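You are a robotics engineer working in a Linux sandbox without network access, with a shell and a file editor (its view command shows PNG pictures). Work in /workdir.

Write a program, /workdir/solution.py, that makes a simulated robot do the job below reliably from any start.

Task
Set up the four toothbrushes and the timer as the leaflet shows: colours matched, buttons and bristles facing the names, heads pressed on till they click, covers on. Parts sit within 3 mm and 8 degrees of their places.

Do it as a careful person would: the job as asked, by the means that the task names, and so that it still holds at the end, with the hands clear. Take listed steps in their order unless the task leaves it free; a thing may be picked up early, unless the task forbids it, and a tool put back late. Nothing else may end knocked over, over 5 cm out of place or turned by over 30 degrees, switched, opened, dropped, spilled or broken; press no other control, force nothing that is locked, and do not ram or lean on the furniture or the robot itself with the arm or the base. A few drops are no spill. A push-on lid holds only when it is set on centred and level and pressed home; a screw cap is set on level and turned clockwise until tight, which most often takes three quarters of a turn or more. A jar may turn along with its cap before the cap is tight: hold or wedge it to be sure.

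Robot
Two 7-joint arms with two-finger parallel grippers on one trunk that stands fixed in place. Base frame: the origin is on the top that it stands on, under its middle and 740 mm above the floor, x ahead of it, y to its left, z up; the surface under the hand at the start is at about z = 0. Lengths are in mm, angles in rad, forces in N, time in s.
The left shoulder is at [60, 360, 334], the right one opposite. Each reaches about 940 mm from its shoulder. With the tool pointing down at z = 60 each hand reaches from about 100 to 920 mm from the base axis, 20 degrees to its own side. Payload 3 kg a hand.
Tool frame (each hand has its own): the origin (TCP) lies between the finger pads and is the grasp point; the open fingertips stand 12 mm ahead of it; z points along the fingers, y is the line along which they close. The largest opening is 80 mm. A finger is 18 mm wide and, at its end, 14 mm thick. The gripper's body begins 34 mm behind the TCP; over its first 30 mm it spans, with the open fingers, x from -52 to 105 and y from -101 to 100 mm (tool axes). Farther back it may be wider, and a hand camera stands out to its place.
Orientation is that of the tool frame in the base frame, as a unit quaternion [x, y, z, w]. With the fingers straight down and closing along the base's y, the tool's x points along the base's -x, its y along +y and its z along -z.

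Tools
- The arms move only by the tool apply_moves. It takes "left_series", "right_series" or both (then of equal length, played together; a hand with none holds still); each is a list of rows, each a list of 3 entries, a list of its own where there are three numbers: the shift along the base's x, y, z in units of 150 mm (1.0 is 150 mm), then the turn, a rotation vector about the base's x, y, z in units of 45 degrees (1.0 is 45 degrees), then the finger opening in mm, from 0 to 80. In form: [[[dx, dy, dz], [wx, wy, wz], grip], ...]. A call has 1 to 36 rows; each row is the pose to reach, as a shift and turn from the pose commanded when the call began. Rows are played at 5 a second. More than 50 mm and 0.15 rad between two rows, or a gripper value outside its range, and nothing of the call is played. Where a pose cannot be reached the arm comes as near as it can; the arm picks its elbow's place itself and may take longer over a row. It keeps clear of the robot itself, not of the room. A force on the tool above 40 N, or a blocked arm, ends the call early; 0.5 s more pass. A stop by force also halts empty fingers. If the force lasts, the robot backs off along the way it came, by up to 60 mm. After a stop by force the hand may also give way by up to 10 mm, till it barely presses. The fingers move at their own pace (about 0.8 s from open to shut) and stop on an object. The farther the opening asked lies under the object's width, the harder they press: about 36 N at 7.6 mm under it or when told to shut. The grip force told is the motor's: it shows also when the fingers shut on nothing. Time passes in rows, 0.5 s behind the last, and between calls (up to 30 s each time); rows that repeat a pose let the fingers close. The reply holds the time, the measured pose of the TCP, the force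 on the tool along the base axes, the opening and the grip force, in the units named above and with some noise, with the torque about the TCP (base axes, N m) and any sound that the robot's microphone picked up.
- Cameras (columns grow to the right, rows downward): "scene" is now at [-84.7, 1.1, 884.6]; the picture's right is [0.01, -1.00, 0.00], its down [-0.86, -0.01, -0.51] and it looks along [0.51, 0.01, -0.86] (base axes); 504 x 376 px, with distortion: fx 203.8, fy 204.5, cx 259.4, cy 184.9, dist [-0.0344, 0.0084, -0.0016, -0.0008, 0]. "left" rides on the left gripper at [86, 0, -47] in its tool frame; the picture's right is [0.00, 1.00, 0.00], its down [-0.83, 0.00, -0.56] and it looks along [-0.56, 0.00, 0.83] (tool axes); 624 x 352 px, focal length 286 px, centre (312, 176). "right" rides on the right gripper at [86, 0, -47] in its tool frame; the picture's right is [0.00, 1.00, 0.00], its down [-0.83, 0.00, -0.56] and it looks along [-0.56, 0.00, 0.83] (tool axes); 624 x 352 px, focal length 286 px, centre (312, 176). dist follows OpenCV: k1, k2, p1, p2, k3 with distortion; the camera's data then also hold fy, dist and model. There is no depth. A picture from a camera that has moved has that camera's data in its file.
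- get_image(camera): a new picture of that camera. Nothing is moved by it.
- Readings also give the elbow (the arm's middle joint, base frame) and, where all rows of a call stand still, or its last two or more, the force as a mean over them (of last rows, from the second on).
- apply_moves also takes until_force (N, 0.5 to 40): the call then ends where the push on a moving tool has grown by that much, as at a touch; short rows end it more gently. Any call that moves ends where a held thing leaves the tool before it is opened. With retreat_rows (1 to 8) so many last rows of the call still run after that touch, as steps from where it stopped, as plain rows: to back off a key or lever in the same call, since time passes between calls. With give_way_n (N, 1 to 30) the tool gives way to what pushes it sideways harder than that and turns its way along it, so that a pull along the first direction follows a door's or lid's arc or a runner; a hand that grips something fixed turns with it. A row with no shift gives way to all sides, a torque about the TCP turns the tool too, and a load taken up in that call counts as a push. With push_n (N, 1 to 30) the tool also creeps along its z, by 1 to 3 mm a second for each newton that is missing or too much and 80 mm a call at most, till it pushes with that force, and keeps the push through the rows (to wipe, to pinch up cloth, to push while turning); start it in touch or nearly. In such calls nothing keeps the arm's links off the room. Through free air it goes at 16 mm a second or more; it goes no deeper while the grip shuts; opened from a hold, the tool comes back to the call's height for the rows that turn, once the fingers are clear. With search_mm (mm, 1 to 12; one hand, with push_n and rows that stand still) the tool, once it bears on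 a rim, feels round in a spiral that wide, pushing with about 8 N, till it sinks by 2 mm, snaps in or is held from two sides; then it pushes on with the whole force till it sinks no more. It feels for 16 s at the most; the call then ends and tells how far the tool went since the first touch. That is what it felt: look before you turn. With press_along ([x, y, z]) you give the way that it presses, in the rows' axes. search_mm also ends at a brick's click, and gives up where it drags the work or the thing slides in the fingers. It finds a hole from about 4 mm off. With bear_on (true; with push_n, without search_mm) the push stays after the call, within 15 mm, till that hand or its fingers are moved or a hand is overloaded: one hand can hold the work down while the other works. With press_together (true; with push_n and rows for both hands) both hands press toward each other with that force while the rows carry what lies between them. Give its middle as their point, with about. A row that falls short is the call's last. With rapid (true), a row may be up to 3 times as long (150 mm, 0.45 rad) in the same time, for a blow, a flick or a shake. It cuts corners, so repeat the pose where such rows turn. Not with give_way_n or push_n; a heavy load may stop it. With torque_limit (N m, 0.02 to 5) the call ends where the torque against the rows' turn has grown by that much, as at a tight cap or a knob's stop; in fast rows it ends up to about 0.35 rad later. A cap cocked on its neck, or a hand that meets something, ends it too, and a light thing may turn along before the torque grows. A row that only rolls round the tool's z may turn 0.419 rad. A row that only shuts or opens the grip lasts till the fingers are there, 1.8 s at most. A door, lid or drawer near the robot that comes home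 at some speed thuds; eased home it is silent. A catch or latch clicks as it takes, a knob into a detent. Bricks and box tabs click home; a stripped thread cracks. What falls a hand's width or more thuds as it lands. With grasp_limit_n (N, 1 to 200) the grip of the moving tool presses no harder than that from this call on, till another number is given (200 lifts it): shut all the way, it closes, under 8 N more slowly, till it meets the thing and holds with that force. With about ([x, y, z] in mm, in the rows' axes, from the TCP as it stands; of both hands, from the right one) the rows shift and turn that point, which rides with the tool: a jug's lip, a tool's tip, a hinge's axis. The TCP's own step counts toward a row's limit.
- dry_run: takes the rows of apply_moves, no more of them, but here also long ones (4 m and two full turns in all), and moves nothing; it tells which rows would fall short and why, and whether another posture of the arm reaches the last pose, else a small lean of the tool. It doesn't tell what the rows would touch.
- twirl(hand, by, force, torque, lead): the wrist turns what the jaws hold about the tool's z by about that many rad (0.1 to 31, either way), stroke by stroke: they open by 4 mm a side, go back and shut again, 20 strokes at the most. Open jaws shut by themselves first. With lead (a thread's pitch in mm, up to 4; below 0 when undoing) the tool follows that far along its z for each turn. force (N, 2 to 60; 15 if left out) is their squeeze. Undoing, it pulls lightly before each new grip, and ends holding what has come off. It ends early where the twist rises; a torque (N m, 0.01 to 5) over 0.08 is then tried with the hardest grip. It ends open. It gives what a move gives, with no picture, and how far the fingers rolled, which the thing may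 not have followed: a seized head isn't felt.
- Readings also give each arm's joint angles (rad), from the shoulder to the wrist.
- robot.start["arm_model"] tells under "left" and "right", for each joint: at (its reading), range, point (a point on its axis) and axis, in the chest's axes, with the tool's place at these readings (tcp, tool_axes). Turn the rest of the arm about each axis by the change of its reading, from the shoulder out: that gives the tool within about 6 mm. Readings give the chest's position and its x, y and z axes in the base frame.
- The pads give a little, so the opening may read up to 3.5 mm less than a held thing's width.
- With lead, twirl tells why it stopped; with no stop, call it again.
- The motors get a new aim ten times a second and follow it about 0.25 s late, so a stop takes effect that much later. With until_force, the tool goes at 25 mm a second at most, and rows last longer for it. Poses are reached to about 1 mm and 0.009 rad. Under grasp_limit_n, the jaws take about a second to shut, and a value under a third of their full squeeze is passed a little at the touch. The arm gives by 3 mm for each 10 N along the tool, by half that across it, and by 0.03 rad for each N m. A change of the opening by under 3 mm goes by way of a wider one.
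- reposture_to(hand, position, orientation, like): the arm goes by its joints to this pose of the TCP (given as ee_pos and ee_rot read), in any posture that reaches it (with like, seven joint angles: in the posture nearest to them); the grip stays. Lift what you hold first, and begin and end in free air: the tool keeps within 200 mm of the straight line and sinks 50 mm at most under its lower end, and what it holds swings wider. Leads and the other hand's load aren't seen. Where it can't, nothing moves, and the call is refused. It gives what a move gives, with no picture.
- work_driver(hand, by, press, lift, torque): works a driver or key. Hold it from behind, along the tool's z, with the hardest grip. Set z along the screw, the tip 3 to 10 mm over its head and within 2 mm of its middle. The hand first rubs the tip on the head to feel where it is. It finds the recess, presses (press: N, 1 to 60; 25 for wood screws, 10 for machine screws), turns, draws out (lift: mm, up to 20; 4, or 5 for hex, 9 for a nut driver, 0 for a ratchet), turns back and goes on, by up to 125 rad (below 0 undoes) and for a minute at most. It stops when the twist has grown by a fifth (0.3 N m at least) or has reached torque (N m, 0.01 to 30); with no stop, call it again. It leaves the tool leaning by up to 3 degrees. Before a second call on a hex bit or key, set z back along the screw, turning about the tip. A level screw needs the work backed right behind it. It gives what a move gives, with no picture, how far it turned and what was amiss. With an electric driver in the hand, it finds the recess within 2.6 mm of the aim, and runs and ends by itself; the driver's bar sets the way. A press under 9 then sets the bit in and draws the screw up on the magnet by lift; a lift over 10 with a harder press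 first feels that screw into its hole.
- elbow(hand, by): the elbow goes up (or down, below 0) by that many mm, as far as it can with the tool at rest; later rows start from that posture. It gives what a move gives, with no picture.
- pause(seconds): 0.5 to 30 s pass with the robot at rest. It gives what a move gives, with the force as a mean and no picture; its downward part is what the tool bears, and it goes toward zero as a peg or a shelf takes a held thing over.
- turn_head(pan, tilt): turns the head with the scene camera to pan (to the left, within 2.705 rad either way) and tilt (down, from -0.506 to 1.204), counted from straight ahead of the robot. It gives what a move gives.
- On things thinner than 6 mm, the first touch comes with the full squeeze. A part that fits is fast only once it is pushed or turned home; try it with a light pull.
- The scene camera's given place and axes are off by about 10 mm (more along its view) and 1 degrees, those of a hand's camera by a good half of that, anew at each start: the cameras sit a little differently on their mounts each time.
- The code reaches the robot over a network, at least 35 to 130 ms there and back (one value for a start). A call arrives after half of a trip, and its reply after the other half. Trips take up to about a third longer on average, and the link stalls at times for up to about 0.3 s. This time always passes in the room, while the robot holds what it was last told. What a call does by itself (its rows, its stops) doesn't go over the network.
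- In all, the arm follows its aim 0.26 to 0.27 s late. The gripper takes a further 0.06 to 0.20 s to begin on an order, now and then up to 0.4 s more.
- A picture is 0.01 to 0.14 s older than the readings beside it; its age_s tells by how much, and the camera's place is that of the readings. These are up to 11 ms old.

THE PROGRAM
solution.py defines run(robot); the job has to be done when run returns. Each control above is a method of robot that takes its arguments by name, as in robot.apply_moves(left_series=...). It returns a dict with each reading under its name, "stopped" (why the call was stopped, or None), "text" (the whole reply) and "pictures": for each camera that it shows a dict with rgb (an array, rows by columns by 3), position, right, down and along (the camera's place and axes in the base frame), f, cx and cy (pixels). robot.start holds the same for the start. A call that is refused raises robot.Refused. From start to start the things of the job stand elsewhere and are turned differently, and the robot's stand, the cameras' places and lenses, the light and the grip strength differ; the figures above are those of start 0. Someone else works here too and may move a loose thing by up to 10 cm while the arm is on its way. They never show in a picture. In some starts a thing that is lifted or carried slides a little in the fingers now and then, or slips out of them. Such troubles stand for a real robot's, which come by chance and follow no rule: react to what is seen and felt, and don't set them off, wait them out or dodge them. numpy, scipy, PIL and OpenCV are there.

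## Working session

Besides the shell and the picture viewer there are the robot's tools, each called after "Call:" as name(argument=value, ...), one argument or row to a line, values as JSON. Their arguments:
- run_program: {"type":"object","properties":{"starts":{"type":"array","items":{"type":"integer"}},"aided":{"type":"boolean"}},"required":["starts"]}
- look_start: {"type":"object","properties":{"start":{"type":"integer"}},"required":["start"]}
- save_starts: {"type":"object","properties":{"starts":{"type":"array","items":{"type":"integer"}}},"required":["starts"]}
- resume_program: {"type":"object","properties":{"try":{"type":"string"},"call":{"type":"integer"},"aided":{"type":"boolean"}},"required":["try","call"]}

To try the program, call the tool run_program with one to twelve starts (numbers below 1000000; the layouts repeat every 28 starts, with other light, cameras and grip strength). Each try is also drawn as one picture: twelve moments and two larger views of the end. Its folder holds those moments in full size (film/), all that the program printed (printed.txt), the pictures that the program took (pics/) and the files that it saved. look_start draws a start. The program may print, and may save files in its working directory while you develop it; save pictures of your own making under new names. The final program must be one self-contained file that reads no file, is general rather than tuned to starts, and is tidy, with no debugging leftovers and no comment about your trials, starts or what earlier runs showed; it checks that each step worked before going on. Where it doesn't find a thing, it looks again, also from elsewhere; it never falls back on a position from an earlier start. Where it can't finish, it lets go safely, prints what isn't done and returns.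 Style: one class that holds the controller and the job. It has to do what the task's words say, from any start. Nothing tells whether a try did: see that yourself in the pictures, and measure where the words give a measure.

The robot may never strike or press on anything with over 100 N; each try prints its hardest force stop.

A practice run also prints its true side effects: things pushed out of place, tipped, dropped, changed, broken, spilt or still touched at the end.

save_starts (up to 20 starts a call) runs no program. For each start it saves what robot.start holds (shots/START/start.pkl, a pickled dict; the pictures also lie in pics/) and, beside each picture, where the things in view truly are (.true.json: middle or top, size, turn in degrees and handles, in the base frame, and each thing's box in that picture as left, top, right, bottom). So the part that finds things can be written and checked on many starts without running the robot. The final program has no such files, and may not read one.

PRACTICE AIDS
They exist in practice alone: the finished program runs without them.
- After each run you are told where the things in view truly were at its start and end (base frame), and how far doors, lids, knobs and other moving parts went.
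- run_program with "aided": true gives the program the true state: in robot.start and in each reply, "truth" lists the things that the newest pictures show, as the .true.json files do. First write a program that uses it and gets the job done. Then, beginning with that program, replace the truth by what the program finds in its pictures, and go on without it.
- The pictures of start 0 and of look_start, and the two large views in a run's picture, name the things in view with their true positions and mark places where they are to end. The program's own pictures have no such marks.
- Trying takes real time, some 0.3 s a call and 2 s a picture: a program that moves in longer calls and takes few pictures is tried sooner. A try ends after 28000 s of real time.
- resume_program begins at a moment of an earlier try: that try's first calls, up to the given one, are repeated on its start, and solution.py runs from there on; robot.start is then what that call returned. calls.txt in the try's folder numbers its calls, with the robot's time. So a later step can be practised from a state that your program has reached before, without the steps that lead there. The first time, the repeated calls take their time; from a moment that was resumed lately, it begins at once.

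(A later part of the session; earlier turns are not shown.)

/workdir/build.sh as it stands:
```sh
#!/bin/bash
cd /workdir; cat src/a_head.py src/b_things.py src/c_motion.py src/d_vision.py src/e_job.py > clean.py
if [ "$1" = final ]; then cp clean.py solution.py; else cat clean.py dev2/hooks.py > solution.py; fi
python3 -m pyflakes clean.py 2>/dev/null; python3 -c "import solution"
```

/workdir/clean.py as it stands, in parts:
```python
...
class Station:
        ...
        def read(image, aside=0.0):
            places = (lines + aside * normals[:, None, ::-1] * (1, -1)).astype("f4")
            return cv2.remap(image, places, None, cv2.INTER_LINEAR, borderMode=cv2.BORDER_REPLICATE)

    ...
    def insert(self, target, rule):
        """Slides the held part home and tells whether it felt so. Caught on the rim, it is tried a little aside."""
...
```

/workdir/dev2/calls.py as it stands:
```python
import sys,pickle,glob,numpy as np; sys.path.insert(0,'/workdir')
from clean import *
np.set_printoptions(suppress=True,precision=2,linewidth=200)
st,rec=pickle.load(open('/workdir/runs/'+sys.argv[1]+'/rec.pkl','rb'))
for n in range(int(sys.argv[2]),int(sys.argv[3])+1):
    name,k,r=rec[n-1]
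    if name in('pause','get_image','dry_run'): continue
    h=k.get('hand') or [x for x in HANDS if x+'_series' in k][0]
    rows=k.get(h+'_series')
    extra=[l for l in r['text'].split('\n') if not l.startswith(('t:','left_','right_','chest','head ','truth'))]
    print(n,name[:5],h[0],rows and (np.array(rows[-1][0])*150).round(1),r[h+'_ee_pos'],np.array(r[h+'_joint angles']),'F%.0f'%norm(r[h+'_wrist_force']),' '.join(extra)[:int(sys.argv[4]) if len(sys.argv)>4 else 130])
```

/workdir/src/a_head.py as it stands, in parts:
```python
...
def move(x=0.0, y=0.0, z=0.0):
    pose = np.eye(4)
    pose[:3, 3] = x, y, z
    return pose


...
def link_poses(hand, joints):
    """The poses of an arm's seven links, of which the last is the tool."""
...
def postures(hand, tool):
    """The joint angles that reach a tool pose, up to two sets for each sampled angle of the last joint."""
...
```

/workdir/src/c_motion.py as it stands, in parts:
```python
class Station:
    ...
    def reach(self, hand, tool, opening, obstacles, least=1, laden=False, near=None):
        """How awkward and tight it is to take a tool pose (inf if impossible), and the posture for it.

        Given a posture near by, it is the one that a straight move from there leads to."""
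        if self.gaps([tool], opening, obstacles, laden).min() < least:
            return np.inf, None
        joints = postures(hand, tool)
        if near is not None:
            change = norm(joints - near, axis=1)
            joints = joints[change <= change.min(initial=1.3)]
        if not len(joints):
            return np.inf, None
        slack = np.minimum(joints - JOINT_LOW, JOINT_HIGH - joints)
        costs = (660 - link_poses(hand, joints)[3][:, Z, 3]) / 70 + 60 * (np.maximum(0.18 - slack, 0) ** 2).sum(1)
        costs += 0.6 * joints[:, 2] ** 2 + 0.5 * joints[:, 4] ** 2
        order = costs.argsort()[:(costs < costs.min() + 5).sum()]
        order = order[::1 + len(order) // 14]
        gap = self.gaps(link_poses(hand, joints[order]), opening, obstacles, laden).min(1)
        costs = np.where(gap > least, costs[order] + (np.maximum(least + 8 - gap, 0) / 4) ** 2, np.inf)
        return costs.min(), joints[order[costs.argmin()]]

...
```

```bash
cd /workdir; python3 - <<'E'
p='src/c_motion.py'; s=open(p).read()
s=s.replace('''        if near is not None:
            change = norm(joints - near, axis=1)
            joints = joints[change <= change.min(initial=1.3)]
        if not len(joints):
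            return np.inf, None
''','''        if near is not None:
            change = differences(hand, joints, near)
            joints = joints[change <= change.min(initial=1.3)]
        if not len(joints):
            return np.inf, None
''')
open(p,'w').write(s)
p='src/a_head.py'; s=open(p).read()
s+='''

def differences(hand, postures, other):
    """How far postures are from another one, by the elbow's place and the joints beyond it."""
    elbows = link_poses(hand, np.vstack([postures, other]))[3][:, :3, 3]
    return norm(np.c_[(elbows[:-1] - elbows[-1]) / 200, (postures - other)[:, 3:]], axis=1)
'''
s=s.replace("def differences(hand, postures, other)","def differences(hand, joints, other)").replace("np.vstack([postures, other])","np.vstack([joints, other])").replace("(postures - other)","(joints - other)")
open(p,'w').write(s)
E
./build.sh; python3 - <<'E'
import pickle,sys; sys.path.insert(0,'/workdir/dev2')
from replay import *
for h,j in (('left',[ 1.17,-0.25,-0.13,2.53,-0.03,1.12,0.05]),('right',[ 2.26,-0.29,-0.81,2.37,-0.56,0.92,1.38]),('right',[ 1.09,-0.36,0.1,2.78,-0.13,0.95,-0.46])):
    j=np.array(j); tool=link_poses(h,j)[-1]; P=postures(h,move(z=-113)@tool); d=differences(h,P,j); print(d.min(),P[d.argmin()])
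print(differences('left',np.zeros((0,7)),j))
E
for r in 3043:350:356 3028:116:122; do IFS=: read a b c <<< $r; python3 dev2/calls.py 026_start$a $b $c 10; done
```

```text
0.5312923702632538 [-0.5   0.03  1.53  2.61 -0.04  0.79  0.05]
0.4735955801242977 [-0.15  0.16  1.53  2.47 -0.67  0.63  1.5 ]
0.7080927970066647 [-0.38 -0.06  1.56  2.82 -0.15  0.55 -0.41]
[]
351 repos l None [251.1, 34.6, 250.4] [ 1.09 -0.33 -0.14  2.62  0.21  0.99  0.86] F2 
355 apply l [ -0.   -0.4 -72.2] [251.5, 34.0, 178.3] [ 1.1  -0.16 -0.14  2.68  0.28  0.79  0.79] F1 left joint
356 apply l [-0.3  0.4  0. ] [250.7, 34.4, 178.2] [ 1.1  -0.16 -0.14  2.68  0.29  0.8   0.78] F1 left joint
117 repos r None [199.2, -70.7, 204.1] [ 1.2  -0.37 -0.16  2.79  0.12  0.93  0.57] F1 
121 apply r [ -0.4   0.1 -70.1] [199.1, -71.2, 134.5] [ 1.23 -0.16 -0.17  2.83  0.23  0.7   0.46] F0 right join
122 apply r [-0.   0.6 -0.3] [199.5, -70.4, 134.1] [ 1.23 -0.16 -0.18  2.82  0.24  0.7   0.45] F1 right join
```

```bash
cd /workdir; ./build.sh; cat dev2/drops.py >> solution.py; python3 -c "import solution"
```

```text
(no output)
```

Call:
run_program(
  starts=[4004,4011,4012,4014,4016,4020,4026,4028,4030,4025],
  aided=true,
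)

```text
start 4004: the program ran to its end; ended at 1674 s after 1141 calls; force stops 0; side effects: none; picture: runs/027_start4004/film.png
truly, at the start (base frame, mm): stone toothbrush stand middle [284.0, 88.0, 15.0], turned 13.0 degrees; blue toothbrush handle middle [407.0, 321.0, 78.0], turned -89.0 degrees; bristle cover middle [431.0, -126.0, 15.0], turned -151.0 degrees; pink toothbrush handle middle [405.0, 433.0, 78.0], turned -89.0 degrees; bristle cover middle [404.0, -329.0, 19.0], turned 18.0 degrees; green toothbrush handle middle [407.0, 266.0, 78.0], turned -89.0 degrees; bristle cover middle [449.0, -31.0, 15.0], turned 69.0 degrees; orange toothbrush handle middle [406.0, 377.0, 78.0], turned -89.0 degrees; bristle cover middle [286.0, -434.0, 15.0], turned 68.0 degrees; sand timer middle [435.0, -210.0, 51.0], turned -92.0 degrees; brush head middle [355.0, -201.0, 44.0], turned -90.0 degrees; brush head middle [355.0, -257.0, 44.0], turned -90.0 degrees; brush head middle [355.0, -313.0, 44.0], turned -90.0 degrees; brush head middle [355.0, -369.0, 44.0], turned -90.0 degrees; toothbrush leaflet middle [583.0, -7.0, 133.0], turned -89.0 degrees; handle tray middle [361.0, 349.0, 10.0], turned -89.0 degrees
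truly, at the end (base frame, mm): stone toothbrush stand middle [284.0, 88.0, 15.0], turned 13.0 degrees; blue toothbrush handle middle [173.0, 71.0, 82.0], turned 13.0 degrees; blue marker ring middle [173.0, 71.0, 130.0], turned 178.0 degrees; bristle cover middle [174.0, 68.0, 201.0], turned -166.0 degrees; pink toothbrush handle middle [228.0, 84.0, 82.0], turned 13.0 degrees; pink marker ring middle [227.0, 84.0, 130.0], turned -92.0 degrees; bristle cover middle [229.0, 81.0, 201.0], turned 14.0 degrees; green toothbrush handle middle [336.0, 110.0, 82.0], turned 14.0 degrees; green marker ring middle [336.0, 110.0, 130.0], turned -151.0 degrees; bristle cover middle [337.0, 107.0, 201.0], turned -167.0 degrees; orange toothbrush handle middle [391.0, 123.0, 82.0], turned 13.0 degrees; orange marker ring middle [391.0, 123.0, 130.0], turned -107.0 degrees; bristle cover middle [392.0, 120.0, 201.0], turned 14.0 degrees; sand timer middle [282.0, 97.0, 55.0], turned -49.0 degrees; brush head middle [173.0, 69.0, 174.0], turned 13.0 degrees; brush head middle [228.0, 82.0, 174.0], turned 13.0 degrees
truly, parts that move: baby oil bottle flip lid turns from 0 (shut) to 150 (open) degrees: -0 at the start, -0 to -0 on the way, -0 at the end
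Trouble: a part slipped out of the fingers
Trouble: a part slipped out of the fingers
Trouble: a part slipped out of the fingers
Trouble: the cover is not where it was seen
real 2241

start 4011: the program ran to its end; ended at 1482 s after 1082 calls; force stops 0; side effects: none; picture: runs/027_start4011/film.png
truly, at the start (base frame, mm): stone toothbrush stand middle [307.0, 0.0, 15.0], turned 137.0 degrees; blue toothbrush handle middle [409.0, 314.0, 78.0], turned -90.0 degrees; bristle cover middle [511.0, -268.0, 15.0], turned -22.0 degrees; pink toothbrush handle middle [410.0, 426.0, 78.0], turned -90.0 degrees; bristle cover middle [315.0, -457.0, 15.0], turned 106.0 degrees; green toothbrush handle middle [409.0, 258.0, 78.0], turned -90.0 degrees; bristle cover middle [212.0, -336.0, 15.0], turned 161.0 degrees; orange toothbrush handle middle [409.0, 370.0, 78.0], turned -90.0 degrees; bristle cover middle [414.0, -334.0, 19.0], turned -135.0 degrees; sand timer middle [211.0, -193.0, 47.0], turned -151.0 degrees; brush head middle [369.0, -204.0, 44.0], turned -94.0 degrees; brush head middle [365.0, -260.0, 44.0], turned -94.0 degrees; brush head middle [361.0, -316.0, 44.0], turned -94.0 degrees; brush head middle [357.0, -372.0, 44.0], turned -94.0 degrees; toothbrush leaflet middle [593.0, 137.0, 133.0], turned -87.0 degrees; baby oil bottle flip lid middle [675.0, 595.0, 147.0], turned to -0.0 degrees (shut 0.0, open 150.0)
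truly, at the end (base frame, mm): stone toothbrush stand middle [307.0, 0.0, 15.0], turned 137.0 degrees; blue toothbrush handle middle [383.0, -83.0, 82.0], turned 138.0 degrees; blue marker ring middle [383.0, -82.0, 130.0], turned 47.0 degrees; bristle cover middle [345.0, -43.0, 201.0], turned -42.0 degrees; pink toothbrush handle middle [342.0, -45.0, 82.0], turned 137.0 degrees; pink marker ring middle [342.0, -45.0, 130.0], turned 80.0 degrees; bristle cover middle [261.0, 33.0, 201.0], turned -43.0 degrees; green toothbrush handle middle [259.0, 31.0, 82.0], turned 138.0 degrees; green marker ring middle [259.0, 31.0, 130.0], turned 168.0 degrees; bristle cover middle [220.0, 71.0, 201.0], turned 138.0 degrees; orange toothbrush handle middle [218.0, 69.0, 82.0], turned 138.0 degrees; orange marker ring middle [218.0, 69.0, 130.0], turned -131.0 degrees; bristle cover middle [385.0, -80.0, 201.0], turned -43.0 degrees; sand timer middle [301.0, -7.0, 55.0], turned -132.0 degrees; brush head middle [219.0, 70.0, 174.0], turned 138.0 degrees; brush head middle [385.0, -81.0, 174.0], turned 138.0 degrees
truly, parts that move: baby oil bottle flip lid turns from 0 (shut) to 150 (open) degrees: -0 at the start, -0 to -0 on the way, -0 at the end
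Trouble: a part slipped out of the fingers
Trouble: a part slipped out of the fingers
Trouble: a part slipped out of the fingers
real 2061

start 4012: the program ran to its end; ended at 1538 s after 1039 calls; force stops 0; side effects: none; picture: runs/027_start4012/film.png
truly, at the start (base frame, mm): stone toothbrush stand middle [221.0, -2.0, 15.0], turned -128.0 degrees; blue toothbrush handle middle [400.0, 307.0, 78.0], turned -90.0 degrees; bristle cover middle [430.0, -67.0, 15.0], turned -174.0 degrees; pink toothbrush handle middle [400.0, 419.0, 78.0], turned -90.0 degrees; bristle cover middle [503.0, -227.0, 15.0], turned 108.0 degrees; green toothbrush handle middle [400.0, 251.0, 78.0], turned -90.0 degrees; bristle cover middle [394.0, -450.0, 15.0], turned -123.0 degrees; orange toothbrush handle middle [400.0, 363.0, 78.0], turned -90.0 degrees; bristle cover middle [502.0, -302.0, 15.0], turned 109.0 degrees; sand timer middle [225.0, -250.0, 47.0], turned -89.0 degrees; brush head middle [355.0, -201.0, 44.0], turned -90.0 degrees; brush head middle [355.0, -257.0, 44.0], turned -90.0 degrees; brush head middle [355.0, -313.0, 44.0], turned -90.0 degrees; brush head middle [355.0, -369.0, 44.0], turned -90.0 degrees; toothbrush leaflet middle [619.0, 93.0, 133.0], turned -87.0 degrees; cotton bud box middle [685.0, -415.0, 20.0], turned -96.0 degrees
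truly, at the end (base frame, mm): stone toothbrush stand middle [221.0, -2.0, 15.0], turned -128.0 degrees; blue toothbrush handle middle [297.0, 80.0, 82.0], turned 171.0 degrees; blue marker ring middle [354.0, 249.0, 8.0], turned -99.0 degrees; bristle cover middle [430.0, -67.0, 15.0], turned -174.0 degrees; pink toothbrush handle middle [262.0, 35.0, 82.0], turned -128.0 degrees; pink marker ring middle [309.0, 250.0, 14.0], turned -90.0 degrees; bristle cover middle [503.0, -227.0, 15.0], turned 108.0 degrees; green toothbrush handle middle [194.0, -52.0, 82.0], turned -127.0 degrees; bristle cover middle [394.0, -450.0, 15.0], turned -123.0 degrees; orange toothbrush handle middle [160.0, -97.0, 82.0], turned -127.0 degrees; orange marker ring middle [309.0, 306.0, 14.0], turned -90.0 degrees; bristle cover middle [502.0, -302.0, 15.0], turned 109.0 degrees; sand timer middle [228.0, -9.0, 55.0], turned -66.0 degrees; brush head middle [355.0, -201.0, 44.0], turned -90.0 degrees; brush head middle [355.0, -257.0, 44.0], turned -90.0 degrees; brush head middle [355.0, -313.0, 44.0], turned -90.0 degrees
truly, parts that move: baby oil bottle flip lid turns from 0 (shut) to 150 (open) degrees: -0 at the start, -0 to -0 on the way, -0 at the end
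Trouble: a part slipped out of the fingers
Trouble: the handle is not where it was seen
Trouble: the fingers did not close well on the ring
Trouble: the ring is not where it was seen
Trouble: the ring is not where it was seen
Trouble: the ring is not where it was seen
Trouble: the handle is not where it was seen
Trouble: the ring is not where it was seen
Trouble: the handle is not where it was seen
Trouble: the ring is not where it was seen
Trouble: the fingers did not close well on the ring
Trouble: the ring is not where it was seen
Not done: the ring at the blue place
Not done: the ring at the pink place
Not done: the ring at the green place
Not done: the ring at the orange place
Not done: the head at the blue place
Not done: the head at the pink place
Not done: the head at the green place
Not done: the head at the orange place
Not done: the cover at the blue place
Not done: the cover at the pink place
Not done: the cover at the green place
Not done: the cover at the orange place
real 1859

start 4014: the program ran to its end; ended at 1876 s after 1350 calls; force stops 0; side effects: none; picture: runs/027_start4014/film.png
truly, at the start (base frame, mm): stone toothbrush stand middle [238.0, -55.0, 15.0], turned 17.0 degrees; blue toothbrush handle middle [395.0, 204.0, 78.0], turned -92.0 degrees; blue marker ring middle [306.0, 263.0, 14.0], turned -92.0 degrees; bristle cover middle [422.0, -134.0, 15.0], turned -163.0 degrees; pink toothbrush handle middle [398.0, 316.0, 78.0], turned -92.0 degrees; pink marker ring middle [303.0, 151.0, 14.0], turned -92.0 degrees; bristle cover middle [217.0, -330.0, 15.0], turned 137.0 degrees; green toothbrush handle middle [393.0, 148.0, 78.0], turned -92.0 degrees; green marker ring middle [308.0, 319.0, 14.0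], turned -92.0 degrees; bristle cover middle [244.0, -192.0, 15.0], turned -171.0 degrees; orange toothbrush handle middle [396.0, 260.0, 78.0], turned -92.0 degrees; orange marker ring middle [305.0, 207.0, 14.0], turned -92.0 degrees; bristle cover middle [481.0, -341.0, 15.0], turned 25.0 degrees; sand timer middle [491.0, -402.0, 47.0], turned -85.0 degrees; brush head middle [355.0, -301.0, 44.0], turned -90.0 degrees; brush head middle [355.0, -357.0, 44.0], turned -90.0 degrees
truly, at the end (base frame, mm): stone toothbrush stand middle [238.0, -55.0, 15.0], turned 17.0 degrees; blue toothbrush handle middle [128.0, -77.0, 82.0], turned 16.0 degrees; blue marker ring middle [128.0, -77.0, 130.0], turned -89.0 degrees; bristle cover middle [129.0, -80.0, 201.0], turned -163.0 degrees; pink toothbrush handle middle [181.0, -61.0, 82.0], turned 15.0 degrees; pink marker ring middle [181.0, -61.0, 130.0], turned 75.0 degrees; bristle cover middle [344.0, -16.0, 201.0], turned -163.0 degrees; green toothbrush handle middle [289.0, -29.0, 82.0], turned 16.0 degrees; green marker ring middle [289.0, -29.0, 130.0], turned -128.0 degrees; bristle cover middle [290.0, -31.0, 201.0], turned -163.0 degrees; orange toothbrush handle middle [342.0, -13.0, 82.0], turned 17.0 degrees; orange marker ring middle [342.0, -13.0, 130.0], turned 62.0 degrees; bristle cover middle [183.0, -64.0, 201.0], turned 17.0 degrees; sand timer middle [235.0, -45.0, 55.0], turned -21.0 degrees; brush head middle [343.0, -15.0, 174.0], turned 17.0 degrees; brush head middle [289.0, -31.0, 174.0], turned 17.0 degrees
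Trouble: a part slipped out of the fingers
Trouble: a part slipped out of the fingers
Trouble: the fingers did not close well on the ring
Trouble: the ring is not where it was seen
Trouble: a part slipped out of the fingers
real 2343

start 4016: the program ran to its end; ended at 2076 s after 1441 calls; force stops 0; side effects: none; picture: runs/027_start4016/film.png
truly, at the start (base frame, mm): stone toothbrush stand middle [262.0, 44.0, 15.0], turned 1.0 degrees; blue toothbrush handle middle [399.0, 318.0, 78.0], turned -87.0 degrees; bristle cover middle [492.0, -455.0, 15.0], turned 16.0 degrees; pink toothbrush handle middle [392.0, 430.0, 78.0], turned -87.0 degrees; bristle cover middle [188.0, -85.0, 15.0], turned -108.0 degrees; green toothbrush handle middle [402.0, 262.0, 78.0], turned -87.0 degrees; bristle cover middle [375.0, -449.0, 15.0], turned 113.0 degrees; orange toothbrush handle middle [396.0, 374.0, 78.0], turned -87.0 degrees; bristle cover middle [318.0, -150.0, 15.0], turned 52.0 degrees; sand timer middle [508.0, -305.0, 47.0], turned 89.0 degrees; brush head middle [355.0, -201.0, 44.0], turned -90.0 degrees; brush head middle [355.0, -257.0, 44.0], turned -90.0 degrees; brush head middle [355.0, -313.0, 44.0], turned -90.0 degrees; brush head middle [355.0, -369.0, 44.0], turned -90.0 degrees; toothbrush leaflet middle [590.0, 27.0, 133.0], turned -92.0 degrees; baby oil bottle flip lid middle [675.0, 595.0, 147.0], turned to -0.0 degrees (shut 0.0, open 150.0)
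truly, at the end (base frame, mm): stone toothbrush stand middle [262.0, 44.0, 15.0], turned 1.0 degrees; blue toothbrush handle middle [149.0, 53.0, 82.0], turned 1.0 degrees; blue marker ring middle [150.0, 53.0, 130.0], turned -140.0 degrees; bristle cover middle [431.0, -453.0, 15.0], turned 17.0 degrees; pink toothbrush handle middle [206.0, 53.0, 82.0], turned 0.0 degrees; pink marker ring middle [206.0, 53.0, 130.0], turned -107.0 degrees; bristle cover middle [188.0, -85.0, 15.0], turned -108.0 degrees; green toothbrush handle middle [318.0, 54.0, 82.0], turned 1.0 degrees; green marker ring middle [319.0, 54.0, 130.0], turned 120.0 degrees; bristle cover middle [375.0, -449.0, 15.0], turned 113.0 degrees; orange toothbrush handle middle [373.0, 55.0, 82.0], turned 1.0 degrees; orange marker ring middle [373.0, 56.0, 130.0], turned -45.0 degrees; bristle cover middle [318.0, -150.0, 15.0], turned 52.0 degrees; sand timer middle [262.0, 54.0, 55.0], turned 149.0 degrees; brush head middle [149.0, 51.0, 174.0], turned 0.0 degrees; brush head middle [206.0, 51.0, 174.0], turned 0.0 degrees
truly, parts that move: baby oil bottle flip lid turns from 0 (shut) to 150 (open) degrees: -0 at the start, -0 to -0 on the way, -0 at the end
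Trouble: a part slipped out of the fingers
Trouble: a part slipped out of the fingers
Trouble: the ring is not where it was seen
Trouble: the handle is not where it was seen
Trouble: the fingers did not close well on the ring
Trouble: the handle is not where it was seen
Trouble: the fingers did not close well on the ring
Trouble: the handle is not where it was seen
Trouble: the fingers did not close well on the ring
Trouble: the handle is not where it was seen
Trouble: the fingers did not close well on the ring
Trouble: the cover is not where it was seen
Not done: the cover at the blue place
Not done: the cover at the pink place
Not done: the cover at the green place
Not done: the cover at the orange place
real 2442

start 4020: the program ran to its end; ended at 1693 s after 1181 calls; force stops 0; side effects: none; picture: runs/027_start4020/film.png
truly, at the start (base frame, mm): stone toothbrush stand middle [301.0, 68.0, 15.0], turned 149.0 degrees; blue toothbrush handle middle [395.0, 308.0, 78.0], turned -94.0 degrees; bristle cover middle [225.0, -291.0, 15.0], turned 166.0 degrees; pink toothbrush handle middle [403.0, 420.0, 78.0], turned -94.0 degrees; bristle cover middle [268.0, -490.0, 15.0], turned 177.0 degrees; green toothbrush handle middle [391.0, 253.0, 78.0], turned -94.0 degrees; green marker ring middle [313.0, 427.0, 14.0], turned -94.0 degrees; bristle cover middle [403.0, -85.0, 15.0], turned 161.0 degrees; orange toothbrush handle middle [399.0, 364.0, 78.0], turned -94.0 degrees; orange marker ring middle [305.0, 315.0, 14.0], turned -94.0 degrees; bristle cover middle [212.0, -194.0, 15.0], turned -66.0 degrees; sand timer middle [292.0, -116.0, 47.0], turned -120.0 degrees; brush head middle [371.0, -209.0, 44.0], turned -90.0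 degrees; brush head middle [371.0, -265.0, 44.0], turned -90.0 degrees; brush head middle [371.0, -321.0, 44.0], turned -90.0 degrees; brush head middle [371.0, -377.0, 44.0], turned -90.0 degrees
truly, at the end (base frame, mm): stone toothbrush stand middle [301.0, 68.0, 15.0], turned 149.0 degrees; blue toothbrush handle middle [392.0, 2.0, 82.0], turned 147.0 degrees; blue marker ring middle [392.0, 2.0, 130.0], turned 29.0 degrees; bristle cover middle [225.0, -291.0, 15.0], turned 166.0 degrees; pink toothbrush handle middle [343.0, 32.0, 82.0], turned -166.0 degrees; bristle cover middle [268.0, -490.0, 15.0], turned 177.0 degrees; green toothbrush handle middle [248.0, 88.0, 82.0], turned 149.0 degrees; green marker ring middle [313.0, 427.0, 14.0], turned -94.0 degrees; bristle cover middle [403.0, -85.0, 15.0], turned 161.0 degrees; orange toothbrush handle middle [200.0, 117.0, 82.0], turned 149.0 degrees; orange marker ring middle [305.0, 315.0, 14.0], turned -94.0 degrees; bristle cover middle [212.0, -194.0, 15.0], turned -66.0 degrees; sand timer middle [295.0, 59.0, 55.0], turned -106.0 degrees; brush head middle [371.0, -209.0, 44.0], turned -90.0 degrees; brush head middle [371.0, -265.0, 44.0], turned -90.0 degrees; brush head middle [371.0, -321.0, 44.0], turned -90.0 degrees
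Trouble: a tray was not found
Trouble: a part slipped out of the fingers
Trouble: a part slipped out of the fingers
Trouble: the ring is not where it was seen
Trouble: the handle is not where it was seen
Trouble: the fingers did not close well on the ring
Trouble: the ring is not where it was seen
Trouble: the fingers did not close well on the ring
Trouble: the ring is not where it was seen
Trouble: the handle is not where it was seen
Trouble: the fingers did not close well on the ring
Trouble: the ring is not where it was seen
Not done: the ring at the pink place
Not done: the ring at the green place
Not done: the ring at the orange place
Not done: the head at the blue place
Not done: the head at the pink place
Not done: the head at the green place
Not done: the head at the orange place
Not done: the cover at the blue place
Not done: the cover at the pink place
Not done: the cover at the green place
Not done: the cover at the orange place
real 1958

start 4026: the program ran to its end; ended at 1971 s after 1101 calls; force stops 0; side effects: none; picture: runs/027_start4026/film.png
truly, at the start (base frame, mm): stone toothbrush stand middle [206.0, 121.0, 15.0], turned -170.0 degrees; blue toothbrush handle middle [350.0, 307.0, 78.0], turned -90.0 degrees; bristle cover middle [364.0, -189.0, 19.0], turned 131.0 degrees; pink toothbrush handle middle [350.0, 419.0, 78.0], turned -90.0 degrees; bristle cover middle [272.0, -147.0, 15.0], turned 48.0 degrees; green toothbrush handle middle [350.0, 251.0, 78.0], turned -90.0 degrees; bristle cover middle [442.0, -304.0, 15.0], turned 39.0 degrees; orange toothbrush handle middle [350.0, 363.0, 78.0], turned -90.0 degrees; bristle cover middle [389.0, -321.0, 19.0], turned -99.0 degrees; sand timer middle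 [259.0, -465.0, 47.0], turned 131.0 degrees; brush head middle [305.0, -201.0, 44.0], turned -90.0 degrees; brush head middle [305.0, -257.0, 44.0], turned -90.0 degrees; brush head middle [305.0, -313.0, 44.0], turned -90.0 degrees; brush head middle [305.0, -369.0, 44.0], turned -90.0 degrees; toothbrush leaflet middle [536.0, -22.0, 133.0], turned -91.0 degrees; baby oil bottle flip lid middle [625.0, 595.0, 147.0], turned to -0.0 degrees (shut 0.0, open 150.0)
truly, at the end (base frame, mm): stone toothbrush stand middle [206.0, 121.0, 15.0], turned -170.0 degrees; blue toothbrush handle middle [319.0, 131.0, 82.0], turned -170.0 degrees; blue marker ring middle [258.0, 362.0, 14.0], turned -89.0 degrees; bristle cover middle [364.0, -189.0, 19.0], turned 131.0 degrees; pink toothbrush handle middle [263.0, 121.0, 82.0], turned -169.0 degrees; pink marker ring middle [260.0, 250.0, 14.0], turned -90.0 degrees; bristle cover middle [272.0, -147.0, 15.0], turned 48.0 degrees; green toothbrush handle middle [356.0, 230.0, 78.0], turned -85.0 degrees; green marker ring middle [227.0, 424.0, 8.0], turned 76.0 degrees; bristle cover middle [442.0, -304.0, 15.0], turned 39.0 degrees; orange toothbrush handle middle [350.0, 362.0, 78.0], turned -90.0 degrees; orange marker ring middle [257.0, 306.0, 14.0], turned -86.0 degrees; bristle cover middle [389.0, -321.0, 19.0], turned -99.0 degrees; sand timer middle [208.0, 111.0, 55.0], turned 141.0 degrees; brush head middle [305.0, -201.0, 44.0], turned -90.0 degrees; brush head middle [305.0, -257.0, 44.0], turned -90.0 degrees
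truly, parts that move: baby oil bottle flip lid turns from 0 (shut) to 150 (open) degrees: -0 at the start, -0 to -0 on the way, -0 at the end
Trouble: a part slipped out of the fingers
Trouble: a part slipped out of the fingers
Trouble: the handle did not stay where it was put
Trouble: the handle is not where it was seen
Trouble: the handle was not found
Trouble: the handle was not found
Trouble: the handle was not found
Trouble: the handle was not found
Trouble: the handle was not found
Trouble: the handle was not found
Trouble: the handle was not found
Trouble: the handle was not found
Not done: the handle at the green place
Not done: the handle at the orange place
Not done: the ring at the blue place
Not done: the ring at the pink place
Not done: the ring at the green place
Not done: the ring at the orange place
Not done: the head at the blue place
Not done: the head at the pink place
Not done: the head at the green place
Not done: the head at the orange place
Not done: the cover at the blue place
Not done: the cover at the pink place
Not done: the cover at the green place
Not done: the cover at the orange place
real 2387

start 4028: the program ran to its end; ended at 1586 s after 818 calls; force stops 0; side effects: none; picture: runs/027_start4028/film.png
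truly, at the start (base frame, mm): stone toothbrush stand middle [275.0, -25.0, 15.0], turned -90.0 degrees; blue toothbrush handle middle [360.0, 261.0, 78.0], turned -90.0 degrees; blue marker ring middle [271.0, 317.0, 14.0], turned -90.0 degrees; bristle cover middle [366.0, -432.0, 19.0], turned 176.0 degrees; pink toothbrush handle middle [361.0, 373.0, 78.0], turned -90.0 degrees; pink marker ring middle [270.0, 205.0, 14.0], turned -90.0 degrees; bristle cover middle [307.0, -498.0, 15.0], turned 84.0 degrees; green toothbrush handle middle [360.0, 205.0, 78.0], turned -90.0 degrees; green marker ring middle [271.0, 373.0, 14.0], turned -90.0 degrees; bristle cover middle [163.0, -172.0, 15.0], turned 174.0 degrees; orange toothbrush handle middle [361.0, 317.0, 78.0], turned -90.0 degrees; orange marker ring middle [270.0, 261.0, 14.0], turned -90.0 degrees; bristle cover middle [428.0, -415.0, 15.0], turned 136.0 degrees; sand timer middle [378.0, 1.0, 47.0], turned -18.0 degrees; brush head middle [295.0, -246.0, 44.0], turned -93.0 degrees; brush head middle [291.0, -302.0, 44.0], turned -93.0 degrees
truly, at the end (base frame, mm): stone toothbrush stand middle [275.0, -25.0, 15.0], turned -90.0 degrees; blue toothbrush handle middle [342.0, 263.0, 78.0], turned -92.0 degrees; blue marker ring middle [271.0, 317.0, 14.0], turned -90.0 degrees; bristle cover middle [366.0, -432.0, 19.0], turned 176.0 degrees; pink toothbrush handle middle [361.0, 373.0, 78.0], turned -90.0 degrees; pink marker ring middle [270.0, 205.0, 14.0], turned -90.0 degrees; bristle cover middle [307.0, -498.0, 15.0], turned 84.0 degrees; green toothbrush handle middle [360.0, 205.0, 78.0], turned -90.0 degrees; green marker ring middle [271.0, 373.0, 14.0], turned -90.0 degrees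; bristle cover middle [163.0, -172.0, 15.0], turned 174.0 degrees; orange toothbrush handle middle [361.0, 317.0, 78.0], turned -90.0 degrees; orange marker ring middle [270.0, 261.0, 14.0], turned -90.0 degrees; bristle cover middle [428.0, -415.0, 15.0], turned 136.0 degrees; sand timer middle [285.0, -25.0, 55.0], turned -18.0 degrees; brush head middle [295.0, -246.0, 44.0], turned -93.0 degrees; brush head middle [291.0, -302.0, 44.0], turned -93.0 degrees
Trouble: a part slipped out of the fingers
Trouble: a part slipped out of the fingers
Trouble: the handle was not found
Trouble: the handle was not found
Trouble: the handle was not found
Trouble: the handle was not found
Trouble: the handle was not found
Trouble: the handle was not found
Trouble: the handle was not found
Trouble: the handle was not found
Trouble: the handle was not found
Trouble: the handle was not found
Not done: the handle at the blue place
Not done: the handle at the pink place
Not done: the handle at the green place
Not done: the handle at the orange place
Not done: the ring at the blue place
Not done: the ring at the pink place
Not done: the ring at the green place
Not done: the ring at the orange place
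Not done: the head at the blue place
Not done: the head at the pink place
Not done: the head at the green place
Not done: the head at the orange place
Not done: the cover at the blue place
Not done: the cover at the pink place
Not done: the cover at the green place
Not done: the cover at the orange place
real 2030

start 4030: the program ran to its end; ended at 1541 s after 1140 calls; force stops 0; side effects: none; picture: runs/027_start4030/film.png
truly, at the start (base frame, mm): stone toothbrush stand middle [230.0, 110.0, 15.0], turned 15.0 degrees; blue toothbrush handle middle [413.0, 422.0, 78.0], turned -87.0 degrees; bristle cover middle [426.0, 15.0, 15.0], turned -19.0 degrees; pink toothbrush handle middle [408.0, 534.0, 78.0], turned -87.0 degrees; bristle cover middle [303.0, -353.0, 15.0], turned -1.0 degrees; green toothbrush handle middle [416.0, 366.0, 78.0], turned -87.0 degrees; bristle cover middle [507.0, -270.0, 15.0], turned 3.0 degrees; orange toothbrush handle middle [410.0, 478.0, 78.0], turned -87.0 degrees; bristle cover middle [235.0, -297.0, 15.0], turned -37.0 degrees; sand timer middle [239.0, -72.0, 47.0], turned -4.0 degrees; brush head middle [372.0, -96.0, 44.0], turned -92.0 degrees; brush head middle [370.0, -152.0, 44.0], turned -92.0 degrees; brush head middle [368.0, -208.0, 44.0], turned -92.0 degrees; brush head middle [366.0, -264.0, 44.0], turned -92.0 degrees; toothbrush leaflet middle [629.0, 102.0, 133.0], turned -89.0 degrees; handle tray middle [367.0, 448.0, 10.0], turned -87.0 degrees
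truly, at the end (base frame, mm): stone toothbrush stand middle [230.0, 110.0, 15.0], turned 15.0 degrees; blue toothbrush handle middle [119.0, 91.0, 82.0], turned 17.0 degrees; blue marker ring middle [119.0, 91.0, 130.0], turned 180.0 degrees; bristle cover middle [174.0, 103.0, 201.0], turned 15.0 degrees; pink toothbrush handle middle [173.0, 106.0, 82.0], turned 17.0 degrees; pink marker ring middle [173.0, 106.0, 130.0], turned -106.0 degrees; bristle cover middle [282.0, 130.0, 201.0], turned -166.0 degrees; green toothbrush handle middle [281.0, 134.0, 82.0], turned 16.0 degrees; green marker ring middle [281.0, 134.0, 130.0], turned -179.0 degrees; bristle cover middle [119.0, 88.0, 201.0], turned 15.0 degrees; orange toothbrush handle middle [335.0, 148.0, 82.0], turned 14.0 degrees; orange marker ring middle [335.0, 148.0, 130.0], turned -150.0 degrees; bristle cover middle [336.0, 145.0, 201.0], turned 15.0 degrees; sand timer middle [228.0, 120.0, 55.0], turned 10.0 degrees; brush head middle [119.0, 89.0, 174.0], turned 14.0 degrees; brush head middle [173.0, 104.0, 174.0], turned 15.0 degrees
Trouble: a part slipped out of the fingers
Trouble: a part slipped out of the fingers
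Trouble: a part slipped out of the fingers
real 2191

start 4025: the program ran to its end; ended at 1549 s after 1167 calls; force stops 0; side effects: none; picture: runs/027_start4025/film.png
truly, at the start (base frame, mm): stone toothbrush stand middle [345.0, 84.0, 15.0], turned -99.0 degrees; blue toothbrush handle middle [392.0, 361.0, 78.0], turned -89.0 degrees; bristle cover middle [512.0, -228.0, 15.0], turned 117.0 degrees; pink toothbrush handle middle [390.0, 473.0, 78.0], turned -89.0 degrees; bristle cover middle [244.0, 153.0, 15.0], turned 155.0 degrees; green toothbrush handle middle [393.0, 305.0, 78.0], turned -89.0 degrees; bristle cover middle [387.0, -292.0, 19.0], turned 134.0 degrees; orange toothbrush handle middle [391.0, 417.0, 78.0], turned -89.0 degrees; bristle cover middle [447.0, -384.0, 15.0], turned 21.0 degrees; sand timer middle [200.0, -188.0, 47.0], turned -44.0 degrees; brush head middle [360.0, -147.0, 44.0], turned -94.0 degrees; brush head middle [356.0, -202.0, 44.0], turned -94.0 degrees; brush head middle [352.0, -258.0, 44.0], turned -94.0 degrees; brush head middle [349.0, -314.0, 44.0], turned -94.0 degrees; toothbrush leaflet middle [612.0, 64.0, 133.0], turned -90.0 degrees; handle tray middle [347.0, 388.0, 10.0], turned -89.0 degrees
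truly, at the end (base frame, mm): stone toothbrush stand middle [345.0, 84.0, 15.0], turned -99.0 degrees; blue toothbrush handle middle [373.0, 193.0, 82.0], turned -101.0 degrees; blue marker ring middle [373.0, 194.0, 130.0], turned -146.0 degrees; bristle cover middle [362.0, 138.0, 201.0], turned 81.0 degrees; pink toothbrush handle middle [365.0, 137.0, 82.0], turned -99.0 degrees; pink marker ring middle [364.0, 137.0, 130.0], turned -99.0 degrees; bristle cover middle [334.0, -27.0, 201.0], turned 81.0 degrees; green toothbrush handle middle [347.0, 28.0, 82.0], turned -99.0 degrees; green marker ring middle [347.0, 27.0, 130.0], turned 171.0 degrees; bristle cover middle [343.0, 28.0, 201.0], turned -99.0 degrees; orange toothbrush handle middle [337.0, -28.0, 82.0], turned -99.0 degrees; orange marker ring middle [337.0, -28.0, 130.0], turned -101.0 degrees; bristle cover middle [370.0, 194.0, 201.0], turned 81.0 degrees; sand timer middle [356.0, 82.0, 55.0], turned -9.0 degrees; brush head middle [371.0, 194.0, 174.0], turned -99.0 degrees; brush head middle [363.0, 138.0, 174.0], turned -99.0 degrees
Trouble: a part slipped out of the fingers
Trouble: a part slipped out of the fingers
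Trouble: a part slipped out of the fingers
Trouble: the cover is not where it was seen
real 2030
```

```bash
cd /workdir; ./dr '027_*' | cut -c1-330
```

```text
== 027_start4004
DROP handle:green low  !!of the fingers p56:r.07(108) p56:r.73 F:haT p56:r.38(56) F:heT PLgreen8.1 p57:r.66 p58:r.65 IT
DROP head:white lift  !!of the fingers p140:r.18(110)t1 p140:r.44(451)t1 F:heT PRgreen3.4 p141:r.34(451)t1 p142:r.37(451)t1 IT
DROP cover:aqua lift  !!of the fingers p171:r.04(271) p171:r.66 p171:r.29(6) F:coT PRblue2.5 p172:r.61 p173:r.58 IT
== 027_start4011
DROP ring:pink over  !!of the fingers p83:r.56 PRpink1.1 p84:r.63 p85:r.63 IT
DROP head:white low  !!of the fingers p121:r.20(130) p121:r.45(56) F:heT PRblue2.8 p122:r.34 PRblue2.2 p123:r.39 PRblue2.3 p124:r.52 p125:r.48 IT
DROP cover:aqua lift  !!of the fingers p175:r.09(48) p175:r.61 p175:r.29(5) F:coT PRpink2.6 p176:r.61 p177:r.58 IT
== 027_start4012
DROP ring:blue way  !!of the fingers p74:r.51(170) PLblue2.7 p75:r.30(174) p76:r.43(170) !!it was seen PLblue0.5 IF p87:r.25(170) PLblue0.9 p88:r.30(170) p89:r.26(171) !!on the ring p103:r.53(171) PLblue2.8 p104:r.29(167) !!it was seen p118:r.54(171) PLblue2.8 p119:r.29(174) !!it was seen p133:r.52(171) PLblue2.8 p134:r.25(173) 
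== 027_start4014
DROP timer:purple over  !!of the fingers p37:r.86 PLpurple1.7 p38:r.88 p39:r.85 IT
DROP ring:green way  !!of the fingers p122:r.48(108) PLgreen2.6 p123:r.47(108) p124:r.41(108) IF p129:r.29(106) p132:r.42(108) PRgreen0.9 p133:r.35(108) p134:r.30(108) !!on the ring p148:r.48(108) PLgreen2.6 p149:r.29(110) !!it was seen p163:r.33(108) p163:r.85 F:riT PLgreen5.4 p164:r.81 p165:r.82 IT
DROP cover:aqua low  !!of the fingers p229:r.07(55) p229:r.64 p229:r.40(6) F:coT PRpink3.9 p230:r.69 p231:r.69 IT
== 027_start4016
DROP timer:purple over  !!of the fingers p37:r.84 PLpurple1.2 p38:r.81 p39:r.78 IT
DROP ring:pink lift  !!of the fingers p107:r.50(56) PRpink2.5 p108:r.26(58) !!it was seen p122:r.46(56) PRpink3.0 p123:r.38(55) p124:r.36(55) !!it was seen PRpink0.6 IF p135:r.29(55) PRpink1.1 p136:r.45(58) p137:r.31(58) !!on the ring p151:r.45(55) PRpink3.0 p152:r.39(55) p153:r.39(55) !!it was seen PRpink0.6 IF p164:r.26(56) PR
== 027_start4020
DROP handle:green low  !!of the fingers p84:r.08(95) p84:r.56 F:haT PLgreen6.4 p85:r.76 p86:r.73 IT
DROP ring:pink low  !!of the fingers p133:r.43(49) PLpink1.1 p134:r.31(47) p135:r.22(47) !!it was seen p149:r.45(49) PRpink2.9 p150:r.46(49) p151:r.46(49) !!it was seen PRpink0.8 IF p162:r.31(49) PRpink1.5 p163:r.38(48) p164:r.26(48) !!on the ring p178:r.48(48) PLpink1.2 p179:r.34(51) p180:r.26(48) !!it was seen p194:r.46(48) PR
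== 027_start4025
DROP timer:purple over  !!of the fingers p37:r.89 PLpurple1.9 p38:r.84 p39:r.85 IT
DROP handle:blue lift  !!of the fingers p61:r.07(114) p61:r.63 F:haT PLblue8.3 p62:r.68 p63:r.71 IT
DROP head:white low  !!of the fingers p138:r.17(338) p138:r.49 F:heT PRblue2.3 p139:r.47 p140:r.42 IT
== 027_start4026
#200 slip 2.3]  !!of the fingers p49:r.07(57) p49:r.58 F:haT PLpink8.8 p50:r.71 p51:r.67
DROP handle:pink way  !!of the fingers p66:r.07(57) p66:r.13(73) p66:r.68(30)t90 F:haF p66:r.78 F:riT p69:r.79t90 PLpink15.7 p70:r.70(2)t90 p71:r.68(2)t90 IF p76:r.13(39)t90 p79:r.13(39)t90 !!it was put p93:r.12(39)t90 p93:r.20(54)t90 p93:r.52(31)t90 F:haF p96:r.66t90 PLNone16.8 p97:r.68t90 p98:r.64t90 p103:r.58 PRpink9.2 p104:r
== 027_start4028
DROP timer:purple low  !!of the fingers p35:r.05(94) p35:r.90 p35:r.12(48) F:tiT PRpurple1.8 p36:r.82 p37:r.82 IT
DROP handle:blue low  !!of the fingers p59:r.03(119) p59:r.19(7)t17 p59:r.21(4)t17 p59:r.11(61) p59:r.13(616) p59:r.15(56)t17 p59:r.25(640) p59:r.15(55) p59:r.15(54) p59:r.15(56) F:haF p62:r.14(654) !!was not found p76:r.04(118) p76:r.17(4)t17 p76:r.19(6)t17 p76:r.12(52) p76:r.16(640) p76:r.14(60)t17 p76:r.14(632) F:haF p76:r.70
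== 027_start4030
DROP handle:green way  !!of the fingers p56:r.08(107) p56:r.09(60)t89 p56:r.77t89 F:haF p59:r.71t89 PLgreen24.4 p60:r.79t89 p61:r.73t89 IT
DROP ring:green low  !!of the fingers p108:r.32(109) p108:r.65t15 F:riT PLgreen3.0 p109:r.59t15 p110:r.51t15 IT
DROP head:white way  !!of the fingers p146:r.14(52)t1 p146:r.24(343) p146:r.23(441)t1 p146:r.33(343) p146:r.43(414) p146:r.27(364) p146:r.18(430) p146:r.19(506) p146:r.44(344) p146:r.59 p146:r.35(382) F:heT PRpink3.0 p147:r.60 p148:r.55 IT
```

```bash
cd /workdir; n=$(grep -n "DROP ring" runs/027_start4012/log.txt | head -1 | cut -d: -f1); W=200 ./lg 027_start4012 $((n-4)) $((n+40)); echo; n=$(grep -n "DROP handle" runs/027_start4028/log.txt | head -1 | cut -d: -f1); W=200 ./lg 027_start4028 $((n)) $((n+16))
```

```text
STEP ring blue #307 t=417
  plan ('left', 'blue', (5.2), '[0 0 14.0 -13.7 -10.5 -104.3]') ring 9.4s
  #313 p58 refine ring:blue T sup 0.77 [309.1 362.6 10 0 0 -90.1] moved 1.1 TRUE d[-0.9  0.6 -0. ] yaw -90
  #319 p59 refine ring:blue T sup 0.73 [309.3 362.6 10 0 0 -90.1] moved 0.1 TRUE d[-0.7  0.6 -0. ] yaw -90
DROP ring:blue way [353.  248.2 195.6]
  #334 slip 0, 2.449, -0.003, 1.941, 0.005] | right_elbow: [-212.9, -361.6, 511.7] | chest position: [0.1, -0.1, 333.9] | chest axes: [[1.0, 0, 0], [0, 1.0, 0], [0, 0, 1.0]] | head pan, tilt: [0.019, 
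!! advance a part slipped out of the fingers
  #382 p74 refine ring:blue T sup 0.51 [296.4 79.8 117.6 0 0 -127.7] moved 0 TRUE d[ -12.6 -170.2  107.6] yaw -90
STEP ring blue #382 t=538
  plan ('left', 'blue', (2.7), '[0 0 14.0 0 0 60]') ring 4.9s
  #392 p75 refine ring:blue T sup 0.30 [297.5 76.1 117.6 0 0 -127.7] moved 3.8 TRUE d[ -11.5 -173.9  107.6] yaw -90
  #396 p76 refine ring:blue T sup 0.43 [296.6 79.6 117.6 0 0 -127.7] moved 3.6 TRUE d[ -12.4 -170.4  107.6] yaw -90
  #413 p78 hold sup 0.18 fit [0 0 0.2 0 0 0] used 0 0 open 21.5 TRUE d[ -13. -170.  226.] yaw -90
!! advance the handle is not where it was seen
STEP ring blue #429 t=603
  plan ('left', 'blue', (0.5), '[0.2 0.4 14.4 0.4 0 60.4]') ring 0.5s
  #433 p84 hold sup 0.17 fit [0 0 0.1 0 0 0] used 0 0 open 21.5 TRUE d[ -13.  -170.2  226.3] yaw -90
  aim sup 0.10 moved [-0.2  0.1] [296.5 79.7 126.0 0 0 -82.7]
  #437 p85 hold sup 0.17 fit [0 0 0.1 0 0 0] used 0 0 open 21.5 TRUE d[ -12.5 -170.6  154. ] yaw -90
  aim sup 0.14 moved [ 0.  -0.1] [296.5 79.7 126.0 0 0 -82.7]
  insert False calls 6 click False err [0 0.1 -5.4 0.2 -0.1 -0.2]
  #450 p87 refine ring:blue T sup 0.25 [296.7 79.6 126.0 0 0 -82.7] moved 0.2 TRUE d[ -12.3 -170.4  116. ] yaw -90
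STEP ring blue #450 t=626
  plan ('left', 'blue', (0.9), '[0 0 14.0 0 0 -105.0]') ring 3.0s
  #455 p88 refine ring:blue T sup 0.30 [296.8 79.5 126.0 0 0 -82.7] moved 0.2 TRUE d[ -12.2 -170.5  116. ] yaw -90
  #461 p89 refine ring:blue T sup 0.26 [296.9 79.3 126.0 0 0 -82.7] moved 0.2 TRUE d[ -12.1 -170.7  116. ] yaw -90
!! advance the fingers did not close well on the ring
  #520 p103 refine ring:blue T sup 0.53 [296.9 79.2 117.7 0 0 -127.7] moved 0 TRUE d[ -12.1 -170.8  107.7] yaw -90
STEP ring blue #520 t=730
  plan ('left', 'blue', (2.8), '[0 0 14.0 0 0 -105.0]') ring 6.2s
  #530 p104 refine ring:blue T sup 0.29 [294.5 82.6 117.7 0 0 -127.7] moved 4.1 TRUE d[ -14.5 -167.4  107.7] yaw -90
!! advance the ring is not where it was seen
  #578 p118 refine ring:blue T sup 0.54 [296.8 79.2 117.5 0 0 -127.7] moved 0 TRUE d[ -12.2 -170.8  107.5] yaw -90
STEP ring blue #578 t=831
  plan ('left', 'blue', (2.8), '[0 0 14.0 0 0 75.0]') ring 12.8s
  #588 p119 refine ring:blue T sup 0.29 [298.8 76.2 117.5 0 0 -127.7] moved 3.6 TRUE d[ -10.2 -173.8  107.5] yaw -90
!! advance the ring is not where it was seen
  #636 p133 refine ring:blue T sup 0.52 [296.9 79.4 117.3 0 0 -127.7] moved 0 TRUE d[ -12.1 -170.6  107.3] yaw -90
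STEP ring blue #636 t=926
  plan ('left', 'blue', (2.8), '[0 0 14.0 0 0 90]') ring 10.9s
  #646 p134 refine ring:blue T sup 0.25 [299.4 77.2 117.3 0 0 -127.7] moved 3.3 TRUE d[  -9.6 -172.8  107.3] yaw -90
!! advance the ring is not where it was seen
  #696 p148 refine ring:blue T sup 0.52 [296.9 79.3 117.3 0 0 -127.7] moved 0.1 TRUE d[ -12.1 -170.7  107.3] yaw -90
STEP ring blue #696 t=1026
  plan ('left', 'blue', (2.8), '[0 0 14.0 0 0 -90]') ring 4.5s

DROP handle:blue low [361.3 260.9 143.3]
  #235 slip  0.002, 2.45, 0, 1.939, 0.005] | right_elbow: [-215.3, -359.3, 509.2] | chest position: [0.3, 0, 334.0] | chest axes: [[1.0, 0, 0], [0, 1.0, 0], [0, 0, 1.0]] | head pan, tilt: [-0.068, 1.1
!! advance a part slipped out of the fingers
  #282 p59 refine handle:blue T sup 0.03 [285.8 85.6 11.7 0 0 -59.1] moved 1.1 TRUE d[ -74.2 -119.4    7.7] yaw -90
  #282 p59 refine handle:blue T sup 0.19 [349.1 262.0 4.0 0 0 -165.5] moved 8.9 TRUE d[ 7.1 -1.   0. ] yaw -92.0 tilt 17
  #282 p59 refine handle:blue T sup 0.21 [345.5 262.4 4.0 0 0 -82.5] moved 4.0 TRUE d[ 3.5 -0.6  0. ] yaw -92.0 tilt 17
  #282 p59 refine handle:blue T sup 0.11 [406.0 362.8 11.4 -11.7 -106.0 108.3] moved 139.2 TRUE d[ 13.2 -20.8 -61.2] yaw -90
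  #282 p59 refine handle:blue T sup 0.13 [614.2 -411.5 0 0 0 -84.5] moved 2.1 TRUE d[ 254.2 -616.5   -4. ] yaw -90
  #282 p59 refine handle:blue T sup 0.15 [252.8 277.1 17.9 -58.8 75.6 -73.8] moved 14.4 TRUE d[-16.3   2.2 -56.5] yaw -92.0 tilt 17
  #282 p59 refine handle:blue T sup 0.25 [733.7 -444.9 7.1 -52.5 -79.1 40.1] moved 9.9 TRUE d[ 300.4 -640.1  -73.9] yaw -90
  #282 p59 refine handle:blue T sup 0.15 [360.9 300.1 28.2 5.5 -124.9 116.2] moved 8.7 TRUE d[ -4.6  21.5 -54.6] yaw -90
  #282 p59 refine handle:blue T sup 0.15 [361.5 300.2 29.0 2.2 -125.5 116.4] moved 12.0 TRUE d[ -5.5  21.7 -54.2] yaw -90
  #282 p59 refine handle:blue T sup 0.15 [360 298.7 31.4 9.0 -128.3 112.3] moved 9.2 TRUE d[ -3.8  20.4 -56. ] yaw -90
  find handle:blue False [733.7 -444.9 7.1 -52.5 -79.1 40.1] 0.19
  #294 p62 refine handle:blue T sup 0.14 [765.4 -462.3 -27.5 -50 -64.8 44.9] moved 6.3 TRUE d[ 333.9 -653.9  -91.8] yaw -90
STEP handle blue #294 t=490
!! advance the handle was not found
```

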